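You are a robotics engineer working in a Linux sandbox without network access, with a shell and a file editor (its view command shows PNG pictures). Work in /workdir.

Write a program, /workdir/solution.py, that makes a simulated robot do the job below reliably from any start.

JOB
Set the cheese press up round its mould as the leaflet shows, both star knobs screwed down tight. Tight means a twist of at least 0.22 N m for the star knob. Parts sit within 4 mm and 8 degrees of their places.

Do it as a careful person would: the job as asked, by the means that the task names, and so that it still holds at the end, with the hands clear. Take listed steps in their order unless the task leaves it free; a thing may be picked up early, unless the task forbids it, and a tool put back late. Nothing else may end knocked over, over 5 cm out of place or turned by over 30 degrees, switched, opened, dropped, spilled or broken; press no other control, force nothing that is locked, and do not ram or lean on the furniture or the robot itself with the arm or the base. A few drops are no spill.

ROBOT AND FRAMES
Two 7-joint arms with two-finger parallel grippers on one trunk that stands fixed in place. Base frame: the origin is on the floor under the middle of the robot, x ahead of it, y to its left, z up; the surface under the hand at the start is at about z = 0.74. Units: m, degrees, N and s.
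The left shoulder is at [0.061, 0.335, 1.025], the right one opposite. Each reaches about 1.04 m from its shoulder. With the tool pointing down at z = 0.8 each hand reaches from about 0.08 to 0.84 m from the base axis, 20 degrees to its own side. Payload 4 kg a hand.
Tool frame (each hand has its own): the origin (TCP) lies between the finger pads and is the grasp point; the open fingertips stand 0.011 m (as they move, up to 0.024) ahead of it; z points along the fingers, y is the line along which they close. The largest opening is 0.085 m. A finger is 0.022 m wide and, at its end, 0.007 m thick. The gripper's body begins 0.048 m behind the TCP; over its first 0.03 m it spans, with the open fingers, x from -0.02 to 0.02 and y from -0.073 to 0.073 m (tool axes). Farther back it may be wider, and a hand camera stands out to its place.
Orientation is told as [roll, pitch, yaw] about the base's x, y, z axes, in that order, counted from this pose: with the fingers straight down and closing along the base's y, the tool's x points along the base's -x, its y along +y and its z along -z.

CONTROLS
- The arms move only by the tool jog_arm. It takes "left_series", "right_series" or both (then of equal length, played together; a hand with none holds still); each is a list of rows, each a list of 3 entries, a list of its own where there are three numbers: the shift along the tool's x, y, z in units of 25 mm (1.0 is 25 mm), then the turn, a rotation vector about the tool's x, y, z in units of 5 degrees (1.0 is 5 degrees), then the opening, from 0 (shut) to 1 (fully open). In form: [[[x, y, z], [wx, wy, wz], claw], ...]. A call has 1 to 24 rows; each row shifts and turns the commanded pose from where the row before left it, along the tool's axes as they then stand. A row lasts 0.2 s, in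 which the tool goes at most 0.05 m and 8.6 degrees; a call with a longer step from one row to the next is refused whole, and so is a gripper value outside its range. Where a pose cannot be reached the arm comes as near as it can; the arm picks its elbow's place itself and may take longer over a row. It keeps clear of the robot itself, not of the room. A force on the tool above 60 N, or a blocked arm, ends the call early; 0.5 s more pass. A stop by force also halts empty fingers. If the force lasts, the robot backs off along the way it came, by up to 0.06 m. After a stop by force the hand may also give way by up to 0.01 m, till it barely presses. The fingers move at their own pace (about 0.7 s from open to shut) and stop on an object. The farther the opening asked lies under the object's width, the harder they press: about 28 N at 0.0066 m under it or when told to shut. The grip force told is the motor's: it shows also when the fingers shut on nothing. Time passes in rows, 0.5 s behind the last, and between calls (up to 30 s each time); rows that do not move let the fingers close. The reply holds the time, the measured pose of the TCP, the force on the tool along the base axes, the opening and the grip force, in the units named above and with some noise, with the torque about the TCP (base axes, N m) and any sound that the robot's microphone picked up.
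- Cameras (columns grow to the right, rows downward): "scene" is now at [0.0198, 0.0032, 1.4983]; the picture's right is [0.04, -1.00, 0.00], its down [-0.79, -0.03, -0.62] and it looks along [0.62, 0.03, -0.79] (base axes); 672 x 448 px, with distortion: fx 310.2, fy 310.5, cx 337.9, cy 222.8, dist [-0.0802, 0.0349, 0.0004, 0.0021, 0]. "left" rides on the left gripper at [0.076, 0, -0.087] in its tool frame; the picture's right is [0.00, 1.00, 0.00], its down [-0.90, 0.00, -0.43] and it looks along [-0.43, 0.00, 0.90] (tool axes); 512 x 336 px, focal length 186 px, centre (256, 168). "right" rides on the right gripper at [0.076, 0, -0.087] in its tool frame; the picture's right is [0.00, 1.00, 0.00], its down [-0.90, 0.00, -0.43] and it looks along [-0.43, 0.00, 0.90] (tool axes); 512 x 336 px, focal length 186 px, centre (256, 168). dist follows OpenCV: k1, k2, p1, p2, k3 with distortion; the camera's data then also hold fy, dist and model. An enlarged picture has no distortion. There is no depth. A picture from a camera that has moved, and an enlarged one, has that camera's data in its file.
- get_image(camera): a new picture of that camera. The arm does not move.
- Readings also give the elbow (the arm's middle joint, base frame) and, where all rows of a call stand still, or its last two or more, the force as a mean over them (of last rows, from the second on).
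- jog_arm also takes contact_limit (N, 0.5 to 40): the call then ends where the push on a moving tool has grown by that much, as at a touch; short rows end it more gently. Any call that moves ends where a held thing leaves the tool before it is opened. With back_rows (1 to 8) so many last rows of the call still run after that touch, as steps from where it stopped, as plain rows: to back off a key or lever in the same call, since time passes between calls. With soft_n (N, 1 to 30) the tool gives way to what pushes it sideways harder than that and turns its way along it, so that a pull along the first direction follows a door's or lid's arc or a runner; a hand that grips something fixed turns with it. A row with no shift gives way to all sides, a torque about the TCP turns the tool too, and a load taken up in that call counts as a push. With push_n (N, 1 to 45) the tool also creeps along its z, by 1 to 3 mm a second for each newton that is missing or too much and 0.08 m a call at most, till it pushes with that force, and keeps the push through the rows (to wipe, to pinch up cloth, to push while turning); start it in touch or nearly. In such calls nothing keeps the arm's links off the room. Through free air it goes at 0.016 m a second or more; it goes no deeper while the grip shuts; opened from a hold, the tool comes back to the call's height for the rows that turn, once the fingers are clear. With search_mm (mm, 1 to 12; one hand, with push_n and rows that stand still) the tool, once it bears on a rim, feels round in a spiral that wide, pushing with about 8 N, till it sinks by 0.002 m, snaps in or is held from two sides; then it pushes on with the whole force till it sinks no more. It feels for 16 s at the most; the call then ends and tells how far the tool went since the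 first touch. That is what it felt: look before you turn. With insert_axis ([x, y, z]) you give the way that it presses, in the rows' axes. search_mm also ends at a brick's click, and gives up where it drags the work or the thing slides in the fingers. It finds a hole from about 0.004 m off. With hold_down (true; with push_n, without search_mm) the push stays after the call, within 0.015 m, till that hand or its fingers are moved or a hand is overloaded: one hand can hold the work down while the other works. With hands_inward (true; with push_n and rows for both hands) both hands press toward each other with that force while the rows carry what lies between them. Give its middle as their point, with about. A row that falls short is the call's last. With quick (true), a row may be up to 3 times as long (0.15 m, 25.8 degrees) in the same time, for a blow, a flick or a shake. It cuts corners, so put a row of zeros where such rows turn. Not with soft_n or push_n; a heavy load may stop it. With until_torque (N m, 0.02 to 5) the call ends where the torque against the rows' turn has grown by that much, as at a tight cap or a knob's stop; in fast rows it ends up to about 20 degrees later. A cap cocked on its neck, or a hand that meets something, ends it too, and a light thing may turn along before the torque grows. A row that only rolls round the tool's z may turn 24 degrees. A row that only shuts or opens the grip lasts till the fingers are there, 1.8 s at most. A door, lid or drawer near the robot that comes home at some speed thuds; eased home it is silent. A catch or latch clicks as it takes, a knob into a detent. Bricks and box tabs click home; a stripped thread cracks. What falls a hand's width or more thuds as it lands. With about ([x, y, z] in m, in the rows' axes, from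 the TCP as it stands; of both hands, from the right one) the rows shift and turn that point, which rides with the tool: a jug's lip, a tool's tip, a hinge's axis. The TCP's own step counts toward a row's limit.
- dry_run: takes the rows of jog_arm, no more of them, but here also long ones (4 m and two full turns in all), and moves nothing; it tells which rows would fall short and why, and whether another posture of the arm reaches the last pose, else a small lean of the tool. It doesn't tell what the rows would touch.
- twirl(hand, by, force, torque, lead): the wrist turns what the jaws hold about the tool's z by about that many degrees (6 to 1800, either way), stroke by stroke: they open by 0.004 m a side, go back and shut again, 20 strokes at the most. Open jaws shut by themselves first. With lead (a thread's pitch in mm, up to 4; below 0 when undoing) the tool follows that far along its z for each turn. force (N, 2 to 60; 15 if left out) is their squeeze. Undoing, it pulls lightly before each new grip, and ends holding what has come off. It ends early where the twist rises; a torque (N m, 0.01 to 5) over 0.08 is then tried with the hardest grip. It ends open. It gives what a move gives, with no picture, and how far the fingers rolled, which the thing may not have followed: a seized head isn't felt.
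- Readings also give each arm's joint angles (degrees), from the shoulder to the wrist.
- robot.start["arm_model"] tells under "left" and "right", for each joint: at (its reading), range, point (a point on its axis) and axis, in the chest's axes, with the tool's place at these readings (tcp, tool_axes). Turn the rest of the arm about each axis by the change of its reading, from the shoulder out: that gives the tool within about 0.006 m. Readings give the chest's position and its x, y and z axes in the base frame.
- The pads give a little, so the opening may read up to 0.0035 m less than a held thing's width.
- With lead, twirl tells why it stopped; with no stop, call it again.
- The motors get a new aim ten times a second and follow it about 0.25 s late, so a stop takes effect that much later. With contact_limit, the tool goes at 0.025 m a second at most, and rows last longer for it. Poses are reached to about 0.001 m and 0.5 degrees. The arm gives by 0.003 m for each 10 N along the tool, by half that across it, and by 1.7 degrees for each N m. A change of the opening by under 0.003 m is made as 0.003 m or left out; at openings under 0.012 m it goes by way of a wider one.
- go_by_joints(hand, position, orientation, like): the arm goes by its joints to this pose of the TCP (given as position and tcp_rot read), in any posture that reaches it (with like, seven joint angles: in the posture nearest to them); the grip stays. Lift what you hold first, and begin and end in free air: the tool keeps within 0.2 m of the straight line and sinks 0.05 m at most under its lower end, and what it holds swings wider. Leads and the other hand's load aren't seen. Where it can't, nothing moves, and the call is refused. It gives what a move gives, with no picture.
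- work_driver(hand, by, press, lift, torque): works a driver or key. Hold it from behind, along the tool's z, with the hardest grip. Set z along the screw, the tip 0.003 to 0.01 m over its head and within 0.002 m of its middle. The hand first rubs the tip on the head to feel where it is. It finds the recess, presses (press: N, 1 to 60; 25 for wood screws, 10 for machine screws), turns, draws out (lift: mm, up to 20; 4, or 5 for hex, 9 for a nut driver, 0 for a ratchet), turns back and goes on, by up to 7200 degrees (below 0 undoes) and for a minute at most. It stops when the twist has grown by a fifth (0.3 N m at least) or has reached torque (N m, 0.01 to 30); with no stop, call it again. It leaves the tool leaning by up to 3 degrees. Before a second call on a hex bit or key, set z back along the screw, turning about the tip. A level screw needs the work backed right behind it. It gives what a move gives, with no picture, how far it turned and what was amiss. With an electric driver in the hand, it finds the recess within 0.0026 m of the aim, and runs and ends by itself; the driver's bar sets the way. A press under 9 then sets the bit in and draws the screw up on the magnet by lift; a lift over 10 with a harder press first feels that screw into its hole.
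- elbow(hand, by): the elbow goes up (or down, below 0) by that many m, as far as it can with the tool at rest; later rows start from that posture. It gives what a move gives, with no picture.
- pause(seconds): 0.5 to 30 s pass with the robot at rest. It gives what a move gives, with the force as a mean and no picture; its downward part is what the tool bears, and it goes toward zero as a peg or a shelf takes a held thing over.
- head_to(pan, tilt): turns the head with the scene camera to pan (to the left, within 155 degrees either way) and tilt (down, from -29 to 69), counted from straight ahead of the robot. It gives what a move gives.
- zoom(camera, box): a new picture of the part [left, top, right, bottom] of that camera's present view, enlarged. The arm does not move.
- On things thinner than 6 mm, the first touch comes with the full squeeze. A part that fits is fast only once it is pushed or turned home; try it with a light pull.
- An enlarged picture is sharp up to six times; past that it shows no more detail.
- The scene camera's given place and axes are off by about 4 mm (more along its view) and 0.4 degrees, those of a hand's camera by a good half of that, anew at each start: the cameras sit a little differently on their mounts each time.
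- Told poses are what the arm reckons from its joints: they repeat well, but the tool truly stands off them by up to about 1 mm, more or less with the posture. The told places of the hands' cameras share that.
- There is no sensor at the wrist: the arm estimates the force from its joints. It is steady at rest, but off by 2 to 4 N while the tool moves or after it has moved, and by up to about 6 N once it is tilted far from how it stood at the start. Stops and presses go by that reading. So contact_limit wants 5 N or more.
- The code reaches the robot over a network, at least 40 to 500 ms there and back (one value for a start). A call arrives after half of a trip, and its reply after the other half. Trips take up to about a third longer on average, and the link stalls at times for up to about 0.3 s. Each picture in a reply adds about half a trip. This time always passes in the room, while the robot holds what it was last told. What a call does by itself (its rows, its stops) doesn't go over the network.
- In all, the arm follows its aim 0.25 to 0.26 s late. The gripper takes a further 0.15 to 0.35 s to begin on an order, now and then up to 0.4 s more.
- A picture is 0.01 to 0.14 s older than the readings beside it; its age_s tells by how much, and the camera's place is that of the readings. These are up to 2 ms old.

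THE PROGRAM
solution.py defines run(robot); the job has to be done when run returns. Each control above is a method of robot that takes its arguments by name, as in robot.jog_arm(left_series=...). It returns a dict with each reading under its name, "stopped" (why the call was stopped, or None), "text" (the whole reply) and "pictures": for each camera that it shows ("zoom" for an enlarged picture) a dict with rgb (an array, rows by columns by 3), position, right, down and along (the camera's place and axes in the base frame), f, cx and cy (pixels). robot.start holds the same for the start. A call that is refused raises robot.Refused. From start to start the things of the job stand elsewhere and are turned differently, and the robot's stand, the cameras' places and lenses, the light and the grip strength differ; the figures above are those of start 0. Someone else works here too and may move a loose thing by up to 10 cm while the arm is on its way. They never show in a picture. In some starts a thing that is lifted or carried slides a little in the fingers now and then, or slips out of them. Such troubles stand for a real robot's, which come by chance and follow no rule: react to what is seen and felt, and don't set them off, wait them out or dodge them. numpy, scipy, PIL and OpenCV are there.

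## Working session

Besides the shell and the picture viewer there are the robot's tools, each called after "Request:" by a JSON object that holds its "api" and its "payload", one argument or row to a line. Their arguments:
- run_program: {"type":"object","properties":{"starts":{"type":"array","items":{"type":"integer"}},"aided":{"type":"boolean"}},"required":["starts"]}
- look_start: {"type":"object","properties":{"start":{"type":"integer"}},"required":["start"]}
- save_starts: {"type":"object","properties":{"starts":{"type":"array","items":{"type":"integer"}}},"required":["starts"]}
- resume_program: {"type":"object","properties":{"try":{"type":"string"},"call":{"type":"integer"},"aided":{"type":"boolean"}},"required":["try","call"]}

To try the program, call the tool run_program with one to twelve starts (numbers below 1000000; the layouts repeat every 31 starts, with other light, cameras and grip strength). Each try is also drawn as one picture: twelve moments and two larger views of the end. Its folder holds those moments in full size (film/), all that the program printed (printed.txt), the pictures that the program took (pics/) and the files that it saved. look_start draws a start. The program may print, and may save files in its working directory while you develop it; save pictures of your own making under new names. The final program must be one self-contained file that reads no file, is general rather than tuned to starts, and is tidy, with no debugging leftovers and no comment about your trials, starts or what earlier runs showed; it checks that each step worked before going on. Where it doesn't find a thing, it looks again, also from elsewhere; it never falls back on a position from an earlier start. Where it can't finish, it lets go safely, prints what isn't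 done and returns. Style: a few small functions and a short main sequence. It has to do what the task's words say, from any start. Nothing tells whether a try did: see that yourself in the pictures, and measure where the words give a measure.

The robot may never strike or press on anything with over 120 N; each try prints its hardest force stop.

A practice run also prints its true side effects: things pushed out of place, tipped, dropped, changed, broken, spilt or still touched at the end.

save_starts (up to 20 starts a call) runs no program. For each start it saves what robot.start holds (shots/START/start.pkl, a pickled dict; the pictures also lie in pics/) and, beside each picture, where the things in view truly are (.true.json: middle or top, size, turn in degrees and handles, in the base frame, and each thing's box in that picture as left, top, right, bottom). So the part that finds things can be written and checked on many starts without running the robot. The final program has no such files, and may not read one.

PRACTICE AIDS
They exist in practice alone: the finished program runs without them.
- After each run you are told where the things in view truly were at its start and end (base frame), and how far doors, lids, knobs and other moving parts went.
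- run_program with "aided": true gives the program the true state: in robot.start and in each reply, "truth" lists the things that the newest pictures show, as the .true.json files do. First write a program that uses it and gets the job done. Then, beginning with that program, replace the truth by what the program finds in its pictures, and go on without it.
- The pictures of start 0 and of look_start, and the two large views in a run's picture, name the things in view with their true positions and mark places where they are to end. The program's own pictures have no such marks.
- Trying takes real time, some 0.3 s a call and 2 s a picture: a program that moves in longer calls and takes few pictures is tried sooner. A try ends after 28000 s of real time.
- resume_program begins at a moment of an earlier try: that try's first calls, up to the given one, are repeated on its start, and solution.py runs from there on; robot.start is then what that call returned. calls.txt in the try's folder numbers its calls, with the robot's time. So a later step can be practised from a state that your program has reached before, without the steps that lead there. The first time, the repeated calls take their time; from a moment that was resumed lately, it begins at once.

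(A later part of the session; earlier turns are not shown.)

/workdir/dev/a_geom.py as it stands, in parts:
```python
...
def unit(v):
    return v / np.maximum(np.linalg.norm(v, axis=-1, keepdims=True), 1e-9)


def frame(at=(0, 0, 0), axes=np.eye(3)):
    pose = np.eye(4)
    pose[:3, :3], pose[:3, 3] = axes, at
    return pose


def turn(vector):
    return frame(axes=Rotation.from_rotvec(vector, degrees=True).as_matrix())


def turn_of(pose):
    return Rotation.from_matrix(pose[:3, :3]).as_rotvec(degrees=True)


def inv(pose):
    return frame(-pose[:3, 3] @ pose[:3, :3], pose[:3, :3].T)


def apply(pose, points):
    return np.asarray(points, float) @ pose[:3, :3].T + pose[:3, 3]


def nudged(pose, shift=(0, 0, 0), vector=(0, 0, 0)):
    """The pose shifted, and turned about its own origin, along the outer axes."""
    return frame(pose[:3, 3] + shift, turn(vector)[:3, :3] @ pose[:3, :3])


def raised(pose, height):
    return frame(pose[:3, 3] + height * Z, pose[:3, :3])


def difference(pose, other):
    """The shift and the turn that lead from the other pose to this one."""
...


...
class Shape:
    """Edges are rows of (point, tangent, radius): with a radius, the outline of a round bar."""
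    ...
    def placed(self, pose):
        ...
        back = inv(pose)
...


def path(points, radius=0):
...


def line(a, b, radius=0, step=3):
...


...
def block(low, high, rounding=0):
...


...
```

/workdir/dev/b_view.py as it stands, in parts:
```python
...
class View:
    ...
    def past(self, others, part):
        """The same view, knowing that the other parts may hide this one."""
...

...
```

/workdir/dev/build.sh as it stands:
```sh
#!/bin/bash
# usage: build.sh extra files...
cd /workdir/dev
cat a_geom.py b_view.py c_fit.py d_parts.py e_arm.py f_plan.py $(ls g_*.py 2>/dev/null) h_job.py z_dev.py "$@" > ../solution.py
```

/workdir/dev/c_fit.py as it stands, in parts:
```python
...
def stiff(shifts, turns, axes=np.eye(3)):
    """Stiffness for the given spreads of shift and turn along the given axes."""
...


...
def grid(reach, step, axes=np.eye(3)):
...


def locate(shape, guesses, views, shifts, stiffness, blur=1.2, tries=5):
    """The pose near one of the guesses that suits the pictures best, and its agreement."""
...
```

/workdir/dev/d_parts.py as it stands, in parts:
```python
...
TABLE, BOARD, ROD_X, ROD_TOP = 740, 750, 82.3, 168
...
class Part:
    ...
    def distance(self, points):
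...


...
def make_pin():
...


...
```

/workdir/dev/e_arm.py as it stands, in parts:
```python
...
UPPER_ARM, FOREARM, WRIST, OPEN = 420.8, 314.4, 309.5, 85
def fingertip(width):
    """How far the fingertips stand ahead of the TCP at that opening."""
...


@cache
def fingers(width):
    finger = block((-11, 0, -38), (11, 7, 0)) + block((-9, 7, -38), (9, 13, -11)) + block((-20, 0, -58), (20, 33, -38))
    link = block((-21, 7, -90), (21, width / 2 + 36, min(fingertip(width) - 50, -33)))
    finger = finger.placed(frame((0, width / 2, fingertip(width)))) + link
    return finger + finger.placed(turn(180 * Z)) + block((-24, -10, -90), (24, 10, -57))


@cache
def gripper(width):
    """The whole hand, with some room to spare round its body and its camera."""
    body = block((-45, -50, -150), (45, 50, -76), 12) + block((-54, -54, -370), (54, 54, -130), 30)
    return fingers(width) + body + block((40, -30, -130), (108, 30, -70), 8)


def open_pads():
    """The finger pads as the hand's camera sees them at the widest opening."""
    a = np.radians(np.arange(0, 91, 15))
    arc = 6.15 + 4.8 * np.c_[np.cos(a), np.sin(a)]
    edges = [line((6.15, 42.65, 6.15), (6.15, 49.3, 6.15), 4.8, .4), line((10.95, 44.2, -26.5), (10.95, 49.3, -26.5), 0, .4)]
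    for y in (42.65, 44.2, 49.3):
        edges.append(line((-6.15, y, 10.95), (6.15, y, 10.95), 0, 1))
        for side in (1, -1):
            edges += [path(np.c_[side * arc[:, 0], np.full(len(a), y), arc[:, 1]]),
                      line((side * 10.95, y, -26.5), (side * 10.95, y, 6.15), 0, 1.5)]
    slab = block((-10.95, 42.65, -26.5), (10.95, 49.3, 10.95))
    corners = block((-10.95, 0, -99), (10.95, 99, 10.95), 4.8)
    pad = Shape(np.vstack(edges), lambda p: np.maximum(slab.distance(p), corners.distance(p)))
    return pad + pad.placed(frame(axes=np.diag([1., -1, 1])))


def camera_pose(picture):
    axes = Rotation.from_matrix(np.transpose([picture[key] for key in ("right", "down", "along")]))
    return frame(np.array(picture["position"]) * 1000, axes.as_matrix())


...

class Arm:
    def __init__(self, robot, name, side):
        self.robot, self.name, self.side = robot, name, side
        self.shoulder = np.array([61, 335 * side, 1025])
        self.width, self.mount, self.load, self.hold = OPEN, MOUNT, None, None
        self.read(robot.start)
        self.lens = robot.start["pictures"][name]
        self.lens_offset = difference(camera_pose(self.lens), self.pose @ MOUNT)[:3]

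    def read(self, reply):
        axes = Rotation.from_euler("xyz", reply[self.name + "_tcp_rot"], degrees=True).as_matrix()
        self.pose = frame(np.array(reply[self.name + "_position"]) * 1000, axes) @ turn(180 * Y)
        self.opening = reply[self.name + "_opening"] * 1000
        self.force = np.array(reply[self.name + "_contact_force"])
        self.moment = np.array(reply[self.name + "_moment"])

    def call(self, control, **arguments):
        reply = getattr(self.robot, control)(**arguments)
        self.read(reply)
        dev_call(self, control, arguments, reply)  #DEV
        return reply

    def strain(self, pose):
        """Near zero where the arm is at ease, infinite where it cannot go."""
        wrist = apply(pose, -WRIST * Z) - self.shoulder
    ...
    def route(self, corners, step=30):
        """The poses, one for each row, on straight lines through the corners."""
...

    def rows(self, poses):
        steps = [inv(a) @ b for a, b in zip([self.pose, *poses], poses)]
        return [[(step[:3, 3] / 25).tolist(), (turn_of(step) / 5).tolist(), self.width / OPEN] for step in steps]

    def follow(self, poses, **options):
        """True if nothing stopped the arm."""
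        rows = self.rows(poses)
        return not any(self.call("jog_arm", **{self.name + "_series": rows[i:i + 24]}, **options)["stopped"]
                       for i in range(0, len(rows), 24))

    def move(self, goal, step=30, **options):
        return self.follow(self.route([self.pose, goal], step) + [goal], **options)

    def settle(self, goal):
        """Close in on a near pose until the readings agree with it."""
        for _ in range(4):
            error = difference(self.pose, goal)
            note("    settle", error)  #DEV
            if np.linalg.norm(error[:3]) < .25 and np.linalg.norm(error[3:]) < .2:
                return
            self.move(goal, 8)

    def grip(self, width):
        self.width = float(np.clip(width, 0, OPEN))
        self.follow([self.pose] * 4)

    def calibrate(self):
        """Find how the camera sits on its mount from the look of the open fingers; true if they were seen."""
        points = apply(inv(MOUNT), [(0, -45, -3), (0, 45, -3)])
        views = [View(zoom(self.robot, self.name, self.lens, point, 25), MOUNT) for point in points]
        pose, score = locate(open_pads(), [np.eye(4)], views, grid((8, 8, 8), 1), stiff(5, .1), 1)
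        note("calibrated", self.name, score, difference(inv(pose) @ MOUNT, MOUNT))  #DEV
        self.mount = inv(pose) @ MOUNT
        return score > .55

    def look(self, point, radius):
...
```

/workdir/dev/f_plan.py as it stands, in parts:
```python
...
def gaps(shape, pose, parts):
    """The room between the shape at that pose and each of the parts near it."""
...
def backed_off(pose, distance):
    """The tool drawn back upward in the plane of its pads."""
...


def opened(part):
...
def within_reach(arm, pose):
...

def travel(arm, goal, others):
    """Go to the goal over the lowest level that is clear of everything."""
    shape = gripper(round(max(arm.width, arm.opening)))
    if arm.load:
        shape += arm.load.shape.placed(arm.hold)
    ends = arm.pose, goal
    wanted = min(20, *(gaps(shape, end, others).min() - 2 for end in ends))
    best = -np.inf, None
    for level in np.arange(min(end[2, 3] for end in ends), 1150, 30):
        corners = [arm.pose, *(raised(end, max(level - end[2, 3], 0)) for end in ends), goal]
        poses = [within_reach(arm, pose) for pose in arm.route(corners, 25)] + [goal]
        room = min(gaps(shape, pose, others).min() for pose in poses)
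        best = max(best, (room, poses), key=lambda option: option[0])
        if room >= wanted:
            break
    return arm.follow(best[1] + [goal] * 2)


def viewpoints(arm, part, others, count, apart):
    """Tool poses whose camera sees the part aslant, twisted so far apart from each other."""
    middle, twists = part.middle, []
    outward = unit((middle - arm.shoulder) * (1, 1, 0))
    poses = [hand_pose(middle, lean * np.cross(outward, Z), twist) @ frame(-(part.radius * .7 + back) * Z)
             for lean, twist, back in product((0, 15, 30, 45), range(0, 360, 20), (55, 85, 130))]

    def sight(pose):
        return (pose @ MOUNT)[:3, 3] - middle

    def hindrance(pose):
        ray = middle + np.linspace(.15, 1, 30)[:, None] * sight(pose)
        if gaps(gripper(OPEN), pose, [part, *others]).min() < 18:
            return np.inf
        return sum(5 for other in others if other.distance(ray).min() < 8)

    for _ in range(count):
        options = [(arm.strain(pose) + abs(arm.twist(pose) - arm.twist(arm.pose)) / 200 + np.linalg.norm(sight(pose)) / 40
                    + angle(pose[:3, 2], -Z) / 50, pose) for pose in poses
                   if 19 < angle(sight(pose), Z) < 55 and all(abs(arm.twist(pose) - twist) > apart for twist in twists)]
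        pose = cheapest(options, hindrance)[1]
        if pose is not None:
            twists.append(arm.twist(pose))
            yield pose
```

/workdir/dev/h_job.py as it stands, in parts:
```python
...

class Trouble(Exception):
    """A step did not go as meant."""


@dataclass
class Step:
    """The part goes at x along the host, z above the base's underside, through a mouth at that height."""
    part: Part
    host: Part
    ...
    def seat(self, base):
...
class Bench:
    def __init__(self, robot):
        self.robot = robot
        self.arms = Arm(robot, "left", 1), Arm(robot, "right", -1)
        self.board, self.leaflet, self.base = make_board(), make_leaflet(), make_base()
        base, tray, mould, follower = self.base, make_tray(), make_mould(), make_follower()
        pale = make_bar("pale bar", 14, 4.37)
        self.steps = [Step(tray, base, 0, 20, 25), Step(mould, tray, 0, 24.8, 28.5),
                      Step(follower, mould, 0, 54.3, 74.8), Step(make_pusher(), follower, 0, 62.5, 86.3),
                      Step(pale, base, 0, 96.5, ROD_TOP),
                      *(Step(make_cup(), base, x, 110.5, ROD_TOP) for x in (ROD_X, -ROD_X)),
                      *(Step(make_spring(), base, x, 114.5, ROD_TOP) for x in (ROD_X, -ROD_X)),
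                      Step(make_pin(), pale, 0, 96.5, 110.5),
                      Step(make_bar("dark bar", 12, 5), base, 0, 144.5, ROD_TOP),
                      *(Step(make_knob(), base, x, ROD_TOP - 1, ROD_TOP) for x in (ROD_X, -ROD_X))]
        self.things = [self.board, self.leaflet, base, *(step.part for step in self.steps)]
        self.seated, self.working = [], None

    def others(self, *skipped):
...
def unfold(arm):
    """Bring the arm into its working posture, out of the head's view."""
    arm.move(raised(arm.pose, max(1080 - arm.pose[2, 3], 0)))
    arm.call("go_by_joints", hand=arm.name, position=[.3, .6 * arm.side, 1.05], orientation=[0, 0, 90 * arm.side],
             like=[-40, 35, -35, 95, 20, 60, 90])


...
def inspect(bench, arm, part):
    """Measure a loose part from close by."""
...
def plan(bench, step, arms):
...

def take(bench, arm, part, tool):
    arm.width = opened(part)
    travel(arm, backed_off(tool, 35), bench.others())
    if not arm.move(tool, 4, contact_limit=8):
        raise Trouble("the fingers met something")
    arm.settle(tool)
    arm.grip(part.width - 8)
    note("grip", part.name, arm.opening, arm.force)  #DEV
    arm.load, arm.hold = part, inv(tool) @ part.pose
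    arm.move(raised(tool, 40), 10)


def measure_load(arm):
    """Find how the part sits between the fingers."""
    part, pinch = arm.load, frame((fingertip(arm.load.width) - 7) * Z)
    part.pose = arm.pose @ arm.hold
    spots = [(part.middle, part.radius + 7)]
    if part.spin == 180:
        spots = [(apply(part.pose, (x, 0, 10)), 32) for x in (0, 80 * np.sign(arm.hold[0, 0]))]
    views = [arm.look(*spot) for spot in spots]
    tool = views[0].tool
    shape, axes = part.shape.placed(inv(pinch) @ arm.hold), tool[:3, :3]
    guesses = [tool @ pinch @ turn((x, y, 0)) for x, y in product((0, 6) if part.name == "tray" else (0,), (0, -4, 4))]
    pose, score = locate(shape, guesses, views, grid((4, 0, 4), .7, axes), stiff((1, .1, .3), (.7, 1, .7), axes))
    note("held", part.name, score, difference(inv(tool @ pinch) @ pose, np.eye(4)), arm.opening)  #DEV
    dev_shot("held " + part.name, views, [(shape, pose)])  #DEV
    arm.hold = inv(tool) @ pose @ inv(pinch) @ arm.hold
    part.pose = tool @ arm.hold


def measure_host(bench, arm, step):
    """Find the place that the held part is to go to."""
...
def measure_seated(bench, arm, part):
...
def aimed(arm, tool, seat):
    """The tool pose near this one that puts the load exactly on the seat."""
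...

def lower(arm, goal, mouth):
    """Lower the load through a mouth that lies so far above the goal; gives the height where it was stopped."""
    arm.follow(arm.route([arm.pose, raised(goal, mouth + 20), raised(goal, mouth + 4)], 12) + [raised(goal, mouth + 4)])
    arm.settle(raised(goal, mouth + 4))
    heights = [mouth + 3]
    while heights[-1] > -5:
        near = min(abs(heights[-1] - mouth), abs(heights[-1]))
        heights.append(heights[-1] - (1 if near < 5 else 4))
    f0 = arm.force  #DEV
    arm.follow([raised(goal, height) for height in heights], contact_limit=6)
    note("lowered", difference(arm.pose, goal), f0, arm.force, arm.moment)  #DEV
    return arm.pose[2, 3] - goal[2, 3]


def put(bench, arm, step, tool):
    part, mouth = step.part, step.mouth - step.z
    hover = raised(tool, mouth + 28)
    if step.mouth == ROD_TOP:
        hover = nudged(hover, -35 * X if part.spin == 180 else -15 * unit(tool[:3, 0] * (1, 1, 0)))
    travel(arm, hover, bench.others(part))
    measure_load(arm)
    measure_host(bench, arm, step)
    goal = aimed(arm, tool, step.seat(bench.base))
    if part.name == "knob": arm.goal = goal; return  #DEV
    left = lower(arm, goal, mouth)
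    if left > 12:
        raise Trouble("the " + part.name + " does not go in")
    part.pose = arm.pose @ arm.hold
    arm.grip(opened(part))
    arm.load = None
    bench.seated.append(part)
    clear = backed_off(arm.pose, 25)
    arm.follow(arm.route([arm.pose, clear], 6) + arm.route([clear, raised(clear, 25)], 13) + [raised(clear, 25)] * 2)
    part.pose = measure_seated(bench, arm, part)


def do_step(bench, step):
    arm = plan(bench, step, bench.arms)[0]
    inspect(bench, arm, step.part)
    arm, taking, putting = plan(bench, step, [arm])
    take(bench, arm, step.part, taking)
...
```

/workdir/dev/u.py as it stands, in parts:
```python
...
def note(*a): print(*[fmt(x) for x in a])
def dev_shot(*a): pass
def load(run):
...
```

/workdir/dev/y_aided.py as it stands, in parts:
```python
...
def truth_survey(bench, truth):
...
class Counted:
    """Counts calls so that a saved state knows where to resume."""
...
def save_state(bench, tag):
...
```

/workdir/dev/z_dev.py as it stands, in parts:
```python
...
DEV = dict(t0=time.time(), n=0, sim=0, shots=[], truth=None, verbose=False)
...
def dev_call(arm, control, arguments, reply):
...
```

```bash
cd /workdir; cat runs/012*/log.txt | cut -c1-190
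```

```text
[23 r27 c0] after joints [ 0.1   0.1   0.   -0.02 -0.1  -0.1 ]
[24 r30 c0] 1.5 [1. 0. 0.] [-0.5   0.1   0.    0.08 -0.12 -0.1 ] [0.7 0.6 1. ] [3.6, 39.3, -31.4, 63.7, 19.5, 81.6, 48.1]
[25 r31 c0] 1.5 [-1. -0. -0.] [ 0.    0.1   0.1   0.08 -0.12 -0.1 ] [ 0.7  0.5 -0.2] [3.6, 39.2, -31.4, 64.0, 19.4, 81.5, 48.0]
[26 r32 c0] 1.5 [0. 1. 0.] [ 0.1  -0.4  -0.1   0.08 -0.12 -0.1 ] [ 0.1 -0.6 -0.6] [3.7, 39.3, -31.4, 63.9, 19.4, 81.6, 48.0]
[28 r34 c0] 1.5 [-0. -1. -0.] [-0.2   0.1  -0.1   0.08 -0.12 -0.1 ] [ 1.6  0.5 -0.5] [3.6, 39.2, -31.4, 64.0, 19.4, 81.5, 48.0]
[29 r36 c0] 1.5 [-0. -0. -1.] [ 0.2   0.4   0.1   0.08 -0.12 -0.1 ] [ 0.9 -0.2 -0.5] [3.6, 39.3, -31.4, 64.2, 19.4, 81.3, 48.0]
[30 r38 c0] 1.5 [0. 0. 1.] [ 0.    0.2   0.    0.08 -0.12 -0.1 ] [ 0.7  0.2 -0.5] [3.6, 39.2, -31.4, 64.0, 19.4, 81.5, 48.0]
[32 r39 c0] 3 [1. 0. 0.] [-0.5  -0.3   0.2   0.08 -0.12 -0.1 ] [-0.7  0.6  0.5] [3.7, 39.5, -31.3, 63.3, 19.5, 81.8, 48.2]
[33 r41 c0] 3 [-1. -0. -0.] [ 0.1  -0.1   0.    0.08 -0.12 -0.1 ] [ 1.   1.4 -0.2] [3.6, 39.2, -31.4, 64.0, 19.4, 81.5, 48.1]
[34 r43 c0] 3 [0. 1. 0.] [ 0.    0.5   0.2   0.08 -0.12 -0.1 ] [ 0.  -0.2  0.3] [4.0, 39.3, -31.3, 63.7, 19.4, 81.7, 47.8]
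[35 r44 c0] 3 [-0. -1. -0.] [ 0.2   0.   -0.1   0.08 -0.12 -0.1 ] [0.1 0.8 0.7] [3.6, 39.2, -31.3, 64.0, 19.4, 81.5, 48.1]
[37 r46 c0] 3 [-0. -0. -1.] [ 0.2   0.2   0.1   0.08 -0.12 -0.1 ] [0.8 0.5 0.7] [3.6, 39.3, -31.3, 64.3, 19.4, 81.1, 48.0]
[38 r47 c0] 3 [0. 0. 1.] [ 0.    0.2   0.2   0.08 -0.12 -0.1 ] [-0.1  0.3  0.1] [3.6, 39.2, -31.3, 64.0, 19.4, 81.5, 48.1]
[39 r49 c0] 6 [1. 0. 0.] [-0.2   0.    0.2   0.08 -0.12 -0.1 ] [ 0.3  0.8 -0.5] [3.9, 40.0, -31.1, 62.5, 19.5, 82.2, 48.5]
[40 r50 c0] 6 [-1. -0. -0.] [ 0.1  -0.3   0.1   0.08 -0.12 -0.2 ] [ 1.5  0.6 -0.1] [3.6, 39.1, -31.2, 64.0, 19.3, 81.5, 48.1]
[42 r51 c0] 6 [0. 1. 0.] [ 0.4   0.   -0.3   0.08 -0.12 -0.2 ] [1.  0.  0.2] [4.4, 39.5, -31.1, 63.4, 19.4, 81.8, 47.6]
[43 r53 c0] 6 [-0. -1. -0.] [-0.1  -0.1  -0.1   0.08 -0.12 -0.1 ] [0.6 0.8 0.2] [3.6, 39.1, -31.2, 64.1, 19.3, 81.5, 48.2]
[44 r55 c0] 6 [-0. -0. -1.] [ 0.2  -0.2  -0.3   0.08 -0.12 -0.2 ] [-0.1  0.   0.5] [3.6, 39.4, -31.1, 64.8, 19.4, 80.6, 48.0]
[46 r56 c0] 6 [0. 0. 1.] [ 0.   -0.3   0.5   0.08 -0.12 -0.1 ] [0.1 0.5 0.2] [3.7, 39.1, -31.1, 64.0, 19.2, 81.5, 48.2]
[47 r58 c0] 12 [1. 0. 0.] [-0.7  -0.2  -0.4   0.08 -0.12 -0.1 ] [-0.4  1.7  0.6] [4.1, 40.7, -30.8, 61.2, 19.6, 82.7, 48.9]
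[48 r59 c0] 12 [-1. -0. -0.] [-0.3   0.    0.3   0.08 -0.12 -0.2 ] [0.8 0.2 0.4] [3.0, 39.4, -32.6, 64.1, 20.2, 81.7, 47.5]
[50 r61 c0] 12 [0. 1. 0.] [-0.2  -0.3   0.1   0.08 -0.12 -0.2 ] [ 0.8  0.  -0.4] [4.5, 40.0, -32.4, 62.9, 20.3, 82.2, 46.5]
[51 r63 c0] 12 [-0. -1. -0.] [ 0.1  -0.1  -0.1   0.08 -0.12 -0.1 ] [1.2 0.2 0.5] [3.1, 39.4, -32.5, 64.0, 20.1, 81.7, 47.6]
[52 r64 c0] 12 [-0. -0. -1.] [ 0.1   0.2  -0.1   0.08 -0.12 -0.1 ] [0.8 0.6 0. ] [3.0, 39.9, -32.3, 65.5, 20.3, 79.9, 47.3]
[53 r65 c0] 12 [0. 0. 1.] [ 0.1   0.2   0.4   0.08 -0.12 -0.1 ] [ 1.3  0.3 -1.2] [3.2, 39.4, -32.4, 63.9, 20.1, 81.8, 47.7]
[54 r67 c0] 25 [1. 0. 0.] [-0.6   0.2  -0.9   0.08 -0.12 -0.1 ] [ 0.5  0.1 -0.2] [4.3, 42.8, -31.5, 57.5, 20.9, 84.5, 49.3]
[56 r69 c0] 25 [-1. -0. -0.] [-0.7  -0.3  -0.1   0.08 -0.12 -0.2 ] [ 0.5  1.1 -1.1] [3.1, 39.2, -32.2, 64.2, 19.9, 81.5, 47.7]
[57 r70 c0] 25 [0. 1. 0.] [-0.3   0.4  -0.4   0.08 -0.12 -0.1 ] [1.6 0.7 0. ] [6.5, 40.6, -31.7, 61.6, 20.2, 82.7, 45.6]
[58 r71 c0] 25 [-0. -1. -0.] [-0.5  -0.3  -0.2   0.08 -0.12 -0.1 ] [1.2 0.9 0.3] [3.3, 39.2, -31.9, 64.1, 19.7, 81.5, 47.9]
[60 r73 c0] 25 [-0. -0. -1.] [-0.1  -0.4   0.3   0.08 -0.12 -0.1 ] [ 0.3 -0.5  0.7] [3.1, 40.1, -31.5, 67.2, 20.1, 77.7, 47.3]
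[61 r74 c0] 25 [0. 0. 1.] [-0.2   0.3   0.8   0.08 -0.12 -0.1 ] [ 0.4  0.2 -0.8] [3.5, 39.2, -31.7, 63.9, 19.6, 81.6, 47.9]
[66 r79 c0] down 1 {} [ 0.2   0.1  -0.3   0.08 -0.12 -0.1 ] [0.4 0.1 1.6] [3.3, 40.0, -31.3, 66.5, 19.9, 78.5, 47.5]
[67 r81 c0]    still [ 0.2   0.2  -0.2   0.08 -0.12 -0.1 ] [0.4 0.2 1.5] [3.3, 40.0, -31.3, 66.5, 19.9, 78.5, 47.5]
[68 r83 c0]    up [-0.2   0.    0.1   0.08 -0.12 -0.1 ] [ 1.4  0.4 -0.2] [3.5, 39.2, -31.5, 64.1, 19.4, 81.5, 48.0]
[73 r88 c0] down 1 {'contact_limit': 8} [ 0.    0.1   0.5   0.08 -0.12 -0.1 ] [0.3 0.1 0.8] [3.4, 39.9, -31.2, 66.5, 19.8, 78.5, 47.5]
[75 r90 c0]    still [ 0.1   0.2   0.7   0.08 -0.12 -0.1 ] [0.4 0.  0.8] [3.4, 39.9, -31.2, 66.5, 19.8, 78.5, 47.5]
[76 r91 c0]    up [-0.3   0.1   0.2   0.08 -0.12 -0.1 ] [ 0.8  0.2 -0.6] [3.6, 39.1, -31.3, 64.1, 19.3, 81.5, 48.1]
[79 r94 c0] down 2 {} [-0.1  -0.1  -0.6   0.1  -0.02 -0.1 ] [0.2 0.1 1.1] [3.4, 39.9, -31.0, 66.6, 19.7, 78.4, 47.6]
[80 r96 c0]    still [ 0.   -0.1   0.1   0.08 -0.12 -0.1 ] [0.4 0.2 1.1] [3.4, 39.8, -31.0, 66.6, 19.6, 78.4, 47.6]
[82 r98 c0]    up [ 0.    0.2   0.    0.08 -0.12 -0.1 ] [0.3 0.9 0.1] [3.0, 39.5, -32.8, 63.9, 20.3, 81.8, 47.4]
[84 r101 c0] down 2 {'contact_limit': 8} [ 0.   -0.3   0.    0.08 -0.12 -0.1 ] [0.8 1.1 0.2] [2.7, 40.1, -32.5, 66.6, 20.7, 78.6, 47.0]
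[86 r102 c0]    still [ 0.   -0.2   0.1   0.08 -0.12 -0.1 ] [1.  1.  0.3] [2.7, 40.1, -32.5, 66.6, 20.7, 78.6, 47.0]
[87 r104 c0]    up [-0.3   0.4  -0.4   0.08 -0.12 -0.1 ] [ 1.4  0.5 -0.1] [3.1, 39.4, -32.6, 64.1, 20.2, 81.6, 47.5]
[89 r105 c0] down 4 {} [ 0.3  -0.1   0.3   0.08 -0.12 -0.1 ] [0.6 0.5 0.1] [2.8, 40.1, -32.3, 66.5, 20.5, 78.6, 47.1]
[90 r107 c0]    still [ 0.3  -0.2   0.3   0.08 -0.12 -0.1 ] [0.5 0.4 0.2] [2.8, 40.1, -32.3, 66.6, 20.5, 78.6, 47.1]
[91 r109 c0]    up [ 0.1   0.5   0.5   0.08 -0.12 -0.1 ] [ 0.9  0.4 -0.5] [3.2, 39.4, -32.4, 63.9, 20.1, 81.8, 47.6]
[93 r110 c1] down 4 {'contact_limit': 8} [ 0.4  -0.3  -0.6   0.08 -0.12 -0.1 ] [0.5 0.2 0.6] [2.9, 40.1, -32.1, 66.5, 20.4, 78.6, 47.2]
[94 r112 c1]    still [ 0.4  -0.1  -0.1   0.08 -0.12 -0.1 ] [0.7 0.2 0.7] [2.9, 40.1, -32.1, 66.5, 20.4, 78.6, 47.2]
[96 r113 c1]    up [ 0.2   0.5   0.2   0.08 -0.12 -0.1 ] [ 0.4  0.9 -0.5] [3.3, 39.4, -32.2, 63.9, 20.0, 81.7, 47.7]
[97 r115 c1] down 10 {} [ 0.4  -0.1  -0.2   0.08 -0.12 -0.1 ] [2.  0.5 0.3] [3.0, 40.1, -31.9, 66.5, 20.3, 78.6, 47.2]
[98 r116 c1]    still [ 0.3   0.1   0.2   0.08 -0.12 -0.1 ] [2.  0.4 0.3] [3.0, 40.0, -31.9, 66.5, 20.3, 78.6, 47.2]
[100 r118 c1]    up [ 0.    0.2   0.    0.08 -0.12 -0.1 ] [ 1.7 -0.1 -0.5] [3.3, 39.3, -32.0, 64.0, 19.8, 81.6, 47.8]
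[101 r120 c1] down 10 {'contact_limit': 8} [ 0.2   0.   -0.6   0.08 -0.12 -0.1 ] [ 1.1  1.7 -0.9] [3.1, 40.0, -31.7, 66.5, 20.2, 78.5, 47.3]
[102 r122 c1]    still [ 0.1   0.2  -0.3   0.08 -0.12 -0.1 ] [ 1.1  1.6 -0.9] [3.1, 40.0, -31.7, 66.6, 20.1, 78.5, 47.3]
[104 r123 c1]    up [ 0.1   0.    0.1   0.08 -0.12 -0.1 ] [1.7 0.9 0.6] [3.4, 39.3, -31.8, 64.0, 19.7, 81.6, 47.9]
[105 r124 c1] down 20 {} [ 0.2  -0.5  -0.4   0.08 -0.12 -0.2 ] [0.6 1.2 0.3] [3.1, 39.9, -31.5, 66.7, 20.0, 78.4, 47.4]
[106 r126 c1]    still [ 0.   -0.2   0.    0.08 -0.12 -0.1 ] [0.6 1.1 0.3] [3.1, 39.9, -31.5, 66.7, 20.0, 78.4, 47.4]
[108 r127 c1]    up [-0.4   0.2  -0.3   0.08 -0.12 -0.1 ] [ 0.5  0.  -0.4] [3.5, 39.2, -31.6, 64.1, 19.6, 81.5, 47.9]
[109 r129 c1] down 20 {'contact_limit': 8} [-0.1  -0.5   0.2   0.08 -0.12 -0.2 ] [0.5 1.5 0.7] [3.2, 39.9, -31.3, 66.6, 19.9, 78.5, 47.5]
[110 r131 c1]    still [-0.2  -0.2   0.6   0.08 -0.12 -0.1 ] [0.4 1.5 0.8] [3.2, 39.9, -31.3, 66.6, 19.9, 78.5, 47.5]
[112 r132 c1]    up [-0.2   0.3  -0.1   0.08 -0.12 -0.1 ] [1.5 1.1 0. ] [3.6, 39.2, -31.4, 64.0, 19.5, 81.5, 48.0]
[113 r133 c1] {'soft_n': 20} [1. 0. 0.] [-0.4   0.2  -0.3   0.08 -0.12 -0.1 ] [1.5 1.2 0.1] [3.6, 39.2, -31.4, 64.0, 19.5, 81.5, 48.0]
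[114 r135 c1] {'soft_n': 20} [1. 0. 0.] [-0.7   0.2  -0.2   0.08 -0.12 -0.1 ] [1.6 1.1 0. ] [3.6, 39.2, -31.4, 64.0, 19.5, 81.5, 48.0]
[116 r137 c1] {'soft_n': 20} [1. 0. 0.] [ 0.    0.   -0.2   0.08 -0.12 -0.1 ] [0.7 1.2 0. ] [3.6, 39.4, -31.4, 63.8, 19.5, 81.6, 48.1]
[117 r138 c1] {'soft_n': 20} [-1. -0. -0.] [ 0.2   0.   -0.1   0.08 -0.12 -0.1 ] [0.8 1.3 0.1] [3.6, 39.3, -31.4, 63.8, 19.5, 81.6, 48.1]
[118 r139 c1] {'soft_n': 20} [-1. -0. -0.] [-0.3   0.4  -0.1   0.08 -0.12 -0.1 ] [ 0.8 -0.2  0.4] [3.6, 39.2, -31.4, 64.0, 19.4, 81.5, 48.0]
[119 r141 c1] {'soft_n': 20} [-1. -0. -0.] [ 0.    0.4  -0.3   0.08 -0.12 -0.1 ] [ 0.8 -0.2  0.4] [3.6, 39.2, -31.4, 64.0, 19.4, 81.5, 48.0]
[121 r142 c1] {'until_torque': 3} [1. 0. 0.] [-0.3   0.4  -0.2   0.08 -0.12 -0.1 ] [ 0.8 -0.2  0.3] [3.6, 39.2, -31.4, 64.0, 19.4, 81.5, 48.0]
[122 r144 c1] {'until_torque': 3} [1. 0. 0.] [-0.6   0.4  -0.2   0.08 -0.12 -0.1 ] [ 0.8 -0.2  0.4] [3.6, 39.2, -31.4, 64.0, 19.4, 81.5, 48.0]
[123 r145 c1] {'until_torque': 3} [1. 0. 0.] [ 0.   -0.1  -0.4   0.08 -0.12 -0.1 ] [1.1 0.8 0.6] [3.6, 39.3, -31.4, 63.8, 19.5, 81.6, 48.1]
[124 r146 c1] {'until_torque': 3} [-1. -0. -0.] [ 0.3  -0.1  -0.2   0.08 -0.12 -0.1 ] [1.2 0.8 0.5] [3.6, 39.3, -31.4, 63.8, 19.5, 81.6, 48.1]
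[126 r147 c1] {'until_torque': 3} [-1. -0. -0.] [-0.5   0.2  -0.2   0.08 -0.12 -0.1 ] [ 1.2 -0.3  0. ] [3.6, 39.2, -31.4, 64.0, 19.4, 81.5, 48.0]
[127 r148 c1] {'until_torque': 3} [-1. -0. -0.] [-0.2   0.2  -0.3   0.08 -0.12 -0.1 ] [ 1.1 -0.4  0.1] [3.6, 39.2, -31.4, 64.0, 19.4, 81.5, 48.0]
[128 r150 c1] {'quick': True} [1. 0. 0.] [-0.5   0.2  -0.3   0.08 -0.12 -0.1 ] [ 1.2 -0.4  0.2] [3.6, 39.2, -31.4, 64.0, 19.4, 81.5, 48.0]
[130 r151 c1] {'quick': True} [1. 0. 0.] [-0.8   0.2  -0.3   0.08 -0.12 -0.1 ] [ 1.1 -0.4  0.1] [3.6, 39.2, -31.4, 64.0, 19.4, 81.5, 48.0]
[131 r153 c1] {'quick': True} [1. 0. 0.] [ 0.    0.1  -0.2   0.08 -0.12 -0.1 ] [1.6 0.8 0.3] [3.6, 39.3, -31.4, 63.8, 19.5, 81.6, 48.1]
[132 r154 c1] {'quick': True} [-1. -0. -0.] [ 0.3   0.1   0.    0.08 -0.12 -0.1 ] [1.7 0.8 0.4] [3.6, 39.3, -31.4, 63.8, 19.5, 81.6, 48.1]
[134 r155 c1] {'quick': True} [-1. -0. -0.] [-0.4   0.1  -0.4   0.08 -0.12 -0.1 ] [ 2.   1.5 -0.4] [3.6, 39.2, -31.4, 64.0, 19.4, 81.5, 48.0]
[135 r156 c1] {'quick': True} [-1. -0. -0.] [-0.1   0.2  -0.5   0.08 -0.12 -0.1 ] [ 1.9  1.3 -0.3] [3.6, 39.2, -31.4, 64.0, 19.4, 81.5, 48.0]
[136 r158 c1] turn 1 [1. 0. 0.] [-0.1   0.   -0.3   0.07 -0.29 -0.1 ] [ 0.7 -0.5 -0.3] [2.7, 38.9, -31.8, 64.7, 18.8, 80.6, 48.4]
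[137 r159 c1] turn 1 [-1. -0. -0.] [-0.2   0.2  -0.6   0.08 -0.12 -0.1 ] [0.8 1.1 0.4] [3.6, 39.2, -31.4, 64.0, 19.4, 81.5, 48.0]
[139 r161 c1] turn 1 [0. 1. 0.] [ 0.1   0.3   0.6   0.31  0.16 -0.1 ] [0.4 1.3 0.8] [3.6, 40.1, -31.4, 62.3, 19.0, 83.3, 48.6]
[140 r162 c1] turn 1 [-0. -1. -0.] [ 0.    0.2   0.5   0.13  0.18 -0.2 ] [1.  0.4 0.2] [3.6, 39.4, -31.4, 63.6, 19.3, 81.9, 48.2]
[141 r163 c1] turn 1 [0. 0. 1.] [ 0.    0.2   0.5   0.13  0.18 -0.1 ] [0.9 0.  1.1] [3.5, 39.4, -31.6, 63.6, 19.4, 82.0, 49.1]
[143 r165 c1] turn 1 [-0. -0. -1.] [0.   0.2  0.4  0.13 0.18 0.  ] [0.  0.5 0.7] [3.6, 39.4, -31.4, 63.6, 19.3, 82.0, 48.3]
[144 r167 c1] turn 2 [1. 0. 0.] [-0.3   0.2   0.3  -0.08 -0.03  0.1 ] [0.4 0.2 0.7] [2.1, 38.9, -32.2, 64.8, 18.1, 80.3, 49.1]
[145 r168 c1] turn 2 [-1. -0. -0.] [-0.1  -0.2   0.2  -0.03 -0.2   0.1 ] [ 0.3  0.9 -1.1] [3.6, 39.0, -31.3, 64.2, 19.4, 81.3, 48.2]
[146 r169 c1] turn 2 [0. 1. 0.] [-0.1   0.1  -0.3  -0.13  0.15  0.09] [ 0.7  0.8 -1.1] [4.1, 40.9, -31.2, 60.9, 18.9, 84.9, 48.9]
[148 r171 c1] turn 2 [-0. -1. -0.] [-0.3   0.1   0.2   0.15  0.28  0.1 ] [0.8 0.9 1. ] [3.6, 39.4, -31.3, 63.6, 19.2, 82.0, 48.4]
[149 r172 c1] turn 2 [0. 0. 1.] [-0.6  0.3 -0.6 -0.   0.   0. ] [0.9 0.4 0.4] [3.5, 39.3, -31.7, 64.0, 19.6, 81.7, 50.0]
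[150 r173 c1] turn 2 [-0. -0. -1.] [-0.5  0.4 -0.1 -0.   0.  -0.1] [ 1.2 -0.1 -0.8] [3.7, 39.2, -31.2, 64.0, 19.3, 81.6, 48.2]
[152 r175 c1] turn 4 [1. 0. 0.] [ 0.1   0.2   0.7   0.03 -0.2  -0.09] [1.2 0.1 0. ] [0.4, 38.5, -32.8, 65.8, 16.6, 78.8, 50.1]
[153 r176 c1] turn 4 [-1. -0. -0.] [-0.1   0.1  -0.3  -0.12 -0.08 -0.1 ] [1.3 0.9 0. ] [3.8, 39.2, -31.0, 63.9, 19.3, 81.7, 48.1]
[154 r177 c1] turn 4 [0. 1. 0.] [ 0.1  -0.1  -0.1   0.05 -0.25 -0.12] [0.2 0.8 0.1] [4.3, 42.0, -30.9, 58.7, 18.2, 87.2, 49.5]
[155 r179 c1] turn 4 [-0. -1. -0.] [ 0.    0.1  -0.2   0.02  0.1  -0.1 ] [ 1.3  0.2 -0.5] [3.8, 39.3, -31.0, 63.7, 19.1, 81.8, 48.3]
[157 r180 c1] turn 4 [0. 0. 1.] [-0.1   0.6   0.1   0.11  0.09  0.  ] [0.3 0.5 0.3] [3.4, 39.4, -31.9, 63.7, 19.7, 82.0, 52.0]
[158 r182 c1] turn 4 [-0. -0. -1.] [ 0.1   0.2  -0.1   0.02  0.1   0.1 ] [0.5 0.8 0.7] [3.8, 39.2, -30.9, 63.7, 19.1, 81.8, 48.6]
[159 r183 c1] turn 8 [1. 0. 0.] [-0.1   0.2  -0.3   0.16  0.18  0.22] [ 1.2  0.4 -0.3] [-2.9, 38.3, -34.3, 67.3, 13.4, 76.6, 52.7]
[161 r185 c1] turn 8 [-1. -0. -0.] [-0.2   0.1  -0.2   0.21  0.06  0.  ] [ 1.4  0.4 -1.2] [3.8, 39.1, -30.8, 63.9, 18.8, 81.6, 48.6]
[162 r186 c1] turn 8 [0. 1. 0.] [ 0.3  -0.2   0.    0.17 -0.11 -0.09] [0.6 0.9 0. ] [6.5, 44.7, -27.0, 52.7, 14.8, 93.1, 52.3]
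[163 r188 c1] turn 8 [-0. -1. -0.] [0.   0.2  0.7  0.02 0.1  0.  ] [1.6 1.7 0.6] [3.8, 39.3, -31.2, 63.6, 19.3, 81.9, 48.3]
[164 r189 c1] turn 8 [0. 0. 1.] [ 0.2 -0.4  0.3 -0.   0.   0. ] [ 2.3  1.4 -0.8] [2.9, 39.6, -32.9, 63.7, 20.5, 82.1, 55.6]
[166 r190 c1] turn 8 [-0. -0. -1.] [-0.1   0.1   0.    0.02  0.1   0.  ] [ 0.9 -0.7  0.6] [3.8, 39.3, -31.0, 63.7, 19.1, 81.8, 48.4]
```

```bash
cd /workdir
python3 - <<'EOF'
import re
p='/workdir/dev/e_arm.py'
s=open(p).read()
a=s.index('@cache\ndef fingers'); b=s.index('@cache\ndef gripper')
c=s.index('def open_pads'); d=s.index('def camera_pose')
pad='''@cache
def pad():
    """A finger's end, with the middle of its inner tip edge at the origin."""
    a = np.radians(np.arange(0, 91, 15))
    arc = (6.15, -4.8) + 4.8 * np.c_[np.cos(a), np.sin(a)]
    edges = [line((6.15, 0, -4.8), (6.15, 6.65, -4.8), 4.8, .4), line((10.95, 1.55, -37.45), (10.95, 6.65, -37.45), 0, .4)]
    for y in (0, 1.55, 6.65):
        edges.append(line((-6.15, y, 0), (6.15, y, 0), 0, 1))
        for side in (1, -1):
            edges += [path(np.c_[side * arc[:, 0], np.full(len(a), y), arc[:, 1]]),
                      line((side * 10.95, y, -37.45), (side * 10.95, y, -4.8), 0, 1.5)]
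    slab, corners = block((-10.95, 0, -37.45), (10.95, 6.65, 0)), block((-10.95, -99, -99), (10.95, 99, 0), 4.8)
    return Shape(np.vstack(edges), lambda p: np.maximum(slab.distance(p), corners.distance(p)))


def pair(shape):
    return shape + shape.placed(frame(axes=np.diag([1., -1, 1])))


@cache
def fingers(width):
    finger = pad() + block((-9, 6.5, -38), (9, 13, -11)) + block((-20, 0, -58), (20, 33, -38))
    link = block((-21, 7, -90), (21, width / 2 + 36, min(fingertip(width) - 50, -33)))
    return pair(finger.placed(frame((0, width / 2, fingertip(width)))) + link) + block((-24, -10, -90), (24, 10, -57))


'''
s=s[:a]+pad+s[b:c]+s[d:]
s=s.replace("locate(open_pads(), [np.eye(4)]","locate(pair(pad().placed(frame((0, 42.65, 10.95)))), [np.eye(4)]")
a=s.index('    def rows(self'); b=s.index('    def calibrate')
s=s[:a]+'''    def follow(self, poses, **options):
        """Play one row for each pose; true if nothing stopped the arm."""
        for some in (poses[i:i + 24] for i in range(0, len(poses), 24)):
            steps = [inv(a) @ b for a, b in zip([self.aim, *some], some)]
            rows = [[(step[:3, 3] / 25).tolist(), (turn_of(step) / 5).tolist(), self.width / OPEN] for step in steps]
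            if self.call("jog_arm", **{self.name + "_series": rows}, **options)["stopped"]:
                return False
            error = difference(self.pose, some[-1])
            if np.linalg.norm(error) < 3.5:
                self.aim = nudged(some[-1], error[:3] / 6, error[3:] / 6)
            else: note("    OFF", error)  #DEV
        return True

    def move(self, *corners, step=30, **options):
        return self.follow(self.route([self.aim, *corners], step) + [corners[-1]], **options)

    def grip(self, width):
        self.width = float(np.clip(width, 0, OPEN))
        self.follow([self.aim] * 4)

'''+s[b:]
s=s.replace('''        self.pose = frame(np.array(reply[self.name + "_position"]) * 1000, axes) @ turn(180 * Y)
''','''        self.pose = self.aim = frame(np.array(reply[self.name + "_position"]) * 1000, axes) @ turn(180 * Y)
''')
s=s.replace('''        dev_call(self, control, arguments, reply)  #DEV
''','''        dev_call(self, control, arguments, reply)  #DEV
        if self.load and self.opening < max(self.load.width - 5.5, 1.2):
            part, self.load = self.load, None
            raise Trouble(f"the {part.name} slipped out")
''')
s=s.replace('''class Arm:
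''','''class Trouble(Exception):
    """A step did not go as meant."""


class Arm:
    """The pose is where the tool is read to be, the aim where it was last sent."""

''')
open(p,'w').write(s)

p='/workdir/dev/f_plan.py'
s=open(p).read()
a=s.index('def travel'); b=s.index('def viewpoints')
s=s[:a]+'''def bulk(arm):
    shape = gripper(round(max(arm.width, arm.opening)))
    return shape + arm.load.shape.placed(arm.hold) if arm.load else shape


def rise_clear(arm, others):
    """Draw the hand and its load up out of whatever is round them."""
    height = next((h for h in range(0, 200, 10) if gaps(bulk(arm), raised(arm.aim, h), others).min() > 12), 200)
    if height:
        arm.move(within_reach(arm, raised(arm.aim, height)), step=10)


def travel(arm, goal, others):
    """Go to the goal over the lowest level that is clear of everything, and of any loose part that was moved."""
    shape, ends = bulk(arm), (arm.aim, goal)
    wanted = min(20, *(gaps(shape, end, others).min() - 2 for end in ends))
    lowest = min(end[2, 3] for end in ends)
    if np.linalg.norm((goal - arm.aim)[:2, 3]) > 80:
        lowest = max(lowest, *(BOARD + 72 + end[2, 3] - apply(end, shape.edges[:, :3])[:, 2].min() for end in ends))
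    best = -np.inf, None
    for level in np.arange(lowest, 1150, 25):
        corners = [arm.aim, *(raised(end, max(level - end[2, 3], 0)) for end in ends), goal]
        poses = [within_reach(arm, pose) for pose in arm.route(corners, 25)] + [goal]
        room = min(gaps(shape, pose, others).min() for pose in poses)
        best = max(best, (room, poses), key=lambda option: option[0])
        if room >= wanted:
            break
    if best[0] < wanted: note("    TIGHT travel", best[0], wanted)  #DEV
    if not arm.follow(best[1] + [goal] * 2):
        raise Trouble(f"the {arm.name} arm was stopped on its way")


'''+s[b:]
open(p,'w').write(s)

p='/workdir/dev/h_job.py'
s=open(p).read()
s=s.replace('''class Trouble(Exception):
    """A step did not go as meant."""


''','')
s=s.replace("Step(make_pin(), pale, 0, 96.5, 110.5)","Step(make_pin(), pale, 0, 100.5, 110.5)")
a=s.index('def take('); b=s.index('def measure_load')
s=s[:a]+'''def take(bench, arm, part, tool):
    arm.width = opened(part)
    travel(arm, backed_off(tool, 35), bench.others())
    view = arm.look(part.middle, part.radius * .8 + 14).past(bench.others(part, bench.board), part)
    pose, score = locate(part.shape, [part.pose], [view], grid((3, 3, 0), .7), stiff(1, .5))
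    note("check", part.name, score, difference(pose, part.pose))  #DEV
    dev_shot("check " + part.name, [view], [(part.shape, pose)])  #DEV
    if score < .2:
        raise Trouble(f"the {part.name} is no longer there")
    if not arm.move(tool, step=5, contact_limit=8):
        raise Trouble(f"the fingers met something beside the {part.name}")
    arm.grip(part.width - 8)
    note("grip", part.name, arm.opening, arm.force, difference(arm.pose, tool))  #DEV
    if not max(part.width - 4, 1.2) < arm.opening < part.width + 5:
        raise Trouble(f"the fingers missed the {part.name}")
    arm.load, arm.hold = part, inv(arm.pose) @ part.pose
    rise_clear(arm, bench.others(part))


'''+s[b:]
a=s.index('def lower(')
s=s[:a]+'''def lower(arm, goal, mouth):
    """Lower the load through a mouth that lies so far above the goal; gives the height where it was stopped."""
    arm.move(raised(goal, mouth + 20), raised(goal, mouth + 4), step=12)
    note("above", difference(arm.pose, raised(goal, mouth + 4)))  #DEV
    heights = [mouth + 3]
    while heights[-1] > 0:
        heights.append(heights[-1] - (1 if heights[-1] > mouth - 6 else 1.3 if heights[-1] < 12 else 4))
    f0 = arm.force  #DEV
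    arm.follow([raised(goal, height) for height in heights], contact_limit=6)
    note("lowered", difference(arm.pose, goal), f0, arm.force, arm.moment)  #DEV
    return arm.pose[2, 3] - goal[2, 3]


def feel_in(arm, goal):
    """Feel round for the opening that the load stands on; gives the height that is left."""
    arm.follow([arm.aim] * 2, push_n=6, search_mm=3, insert_axis=(-arm.pose[2, :3]).tolist())
    note("felt", difference(arm.pose, goal), arm.force, arm.moment)  #DEV
    return arm.pose[2, 3] - goal[2, 3]


def put(bench, arm, step, tool):
    part, mouth = step.part, step.mouth - step.z
    hover = raised(tool, mouth + 28)
    if step.mouth == ROD_TOP:
        hover = nudged(hover, -35 * X if part.spin == 180 else -15 * unit(tool[:3, 0] * (1, 1, 0)))
    for attempt in range(3):
        travel(arm, hover, bench.others(part))
        measure_load(arm)
        measure_host(bench, arm, step)
        goal = aimed(arm, tool, step.seat(bench.base))
        if part.name == "knob": arm.goal = goal; return  #DEV
        if lower(arm, goal, mouth) < 2.5 or attempt and feel_in(arm, goal) < 2.5:
            return
        rise_clear(arm, bench.others(part))
    raise Trouble(f"the {part.name} does not go in")


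def let_go(arm):
    part, arm.load = arm.load, None
    part.pose = arm.pose @ arm.hold
    arm.grip(opened(part))
    clear = backed_off(arm.aim, 25)
    arm.follow(arm.route([arm.aim, clear], 6) + arm.route([clear, raised(clear, 25)], 13) + [raised(clear, 25)] * 2)


def do_step(bench, step):
    part = step.part
    arm = plan(bench, step, bench.arms)[0]
    inspect(bench, arm, part)
    arm, taking, putting = plan(bench, step, [arm])
    take(bench, arm, part, taking)
    put(bench, arm, step, putting)
    if part.name == "knob": return  #DEV
    let_go(arm)
    part.pose = measure_seated(bench, arm, part)
    bench.seated.append(part)
'''
s=s.replace("arm.move(raised(arm.pose, max(1080 - arm.pose[2, 3], 0)))","arm.move(raised(arm.aim, max(1080 - arm.aim[2, 3], 0)))")
open(p,'w').write(s)
EOF
cat > dev/x1.py <<'EOF'


def run(robot):
    robot = Counted(robot)
    bench = Bench(robot)
    for arm in bench.arms: arm.calibrate(); unfold(arm)
    T = robot.get_image(camera="scene")["truth"]
    T = list(T) + [t for t in robot.start["truth"] if not any(u["name"] == t["name"] and np.allclose(u["centre"], t["centre"], atol=.005) for u in T)]
    truth_survey(bench, T)
    for i, step in enumerate(bench.steps[:12]):
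        for attempt in range(2):
            try:
                do_step(bench, step)
                break
            except Trouble as e:
                note("TROUBLE", e); print("TROUBLE", e)
                arm = bench.working
                if arm.load: return
                arm.grip(opened(step.part)); rise_clear(arm, bench.others())
        else: return
        save_state(bench, step.part.name)
    note("goal", bench.working.goal.tolist())
    print("real", time.time() - DEV["t0"], "cpu", time.process_time())
EOF
dev/build.sh y_aided.py x1.py; python3 -c "
exec(open('/workdir/dev/u.py').read())
print(len(fingers(30).edges), len(gripper(30).edges))"
```

```text
1196 2060
```

```bash
cd /workdir; sed -i 's/    finger = pad() + block((-9, 6.5/    finger = Shape(pad().edges[::3], pad().distance) + block((-9, 6.5/' dev/e_arm.py; dev/build.sh y_aided.py x1.py
```

```text
(no output)
```

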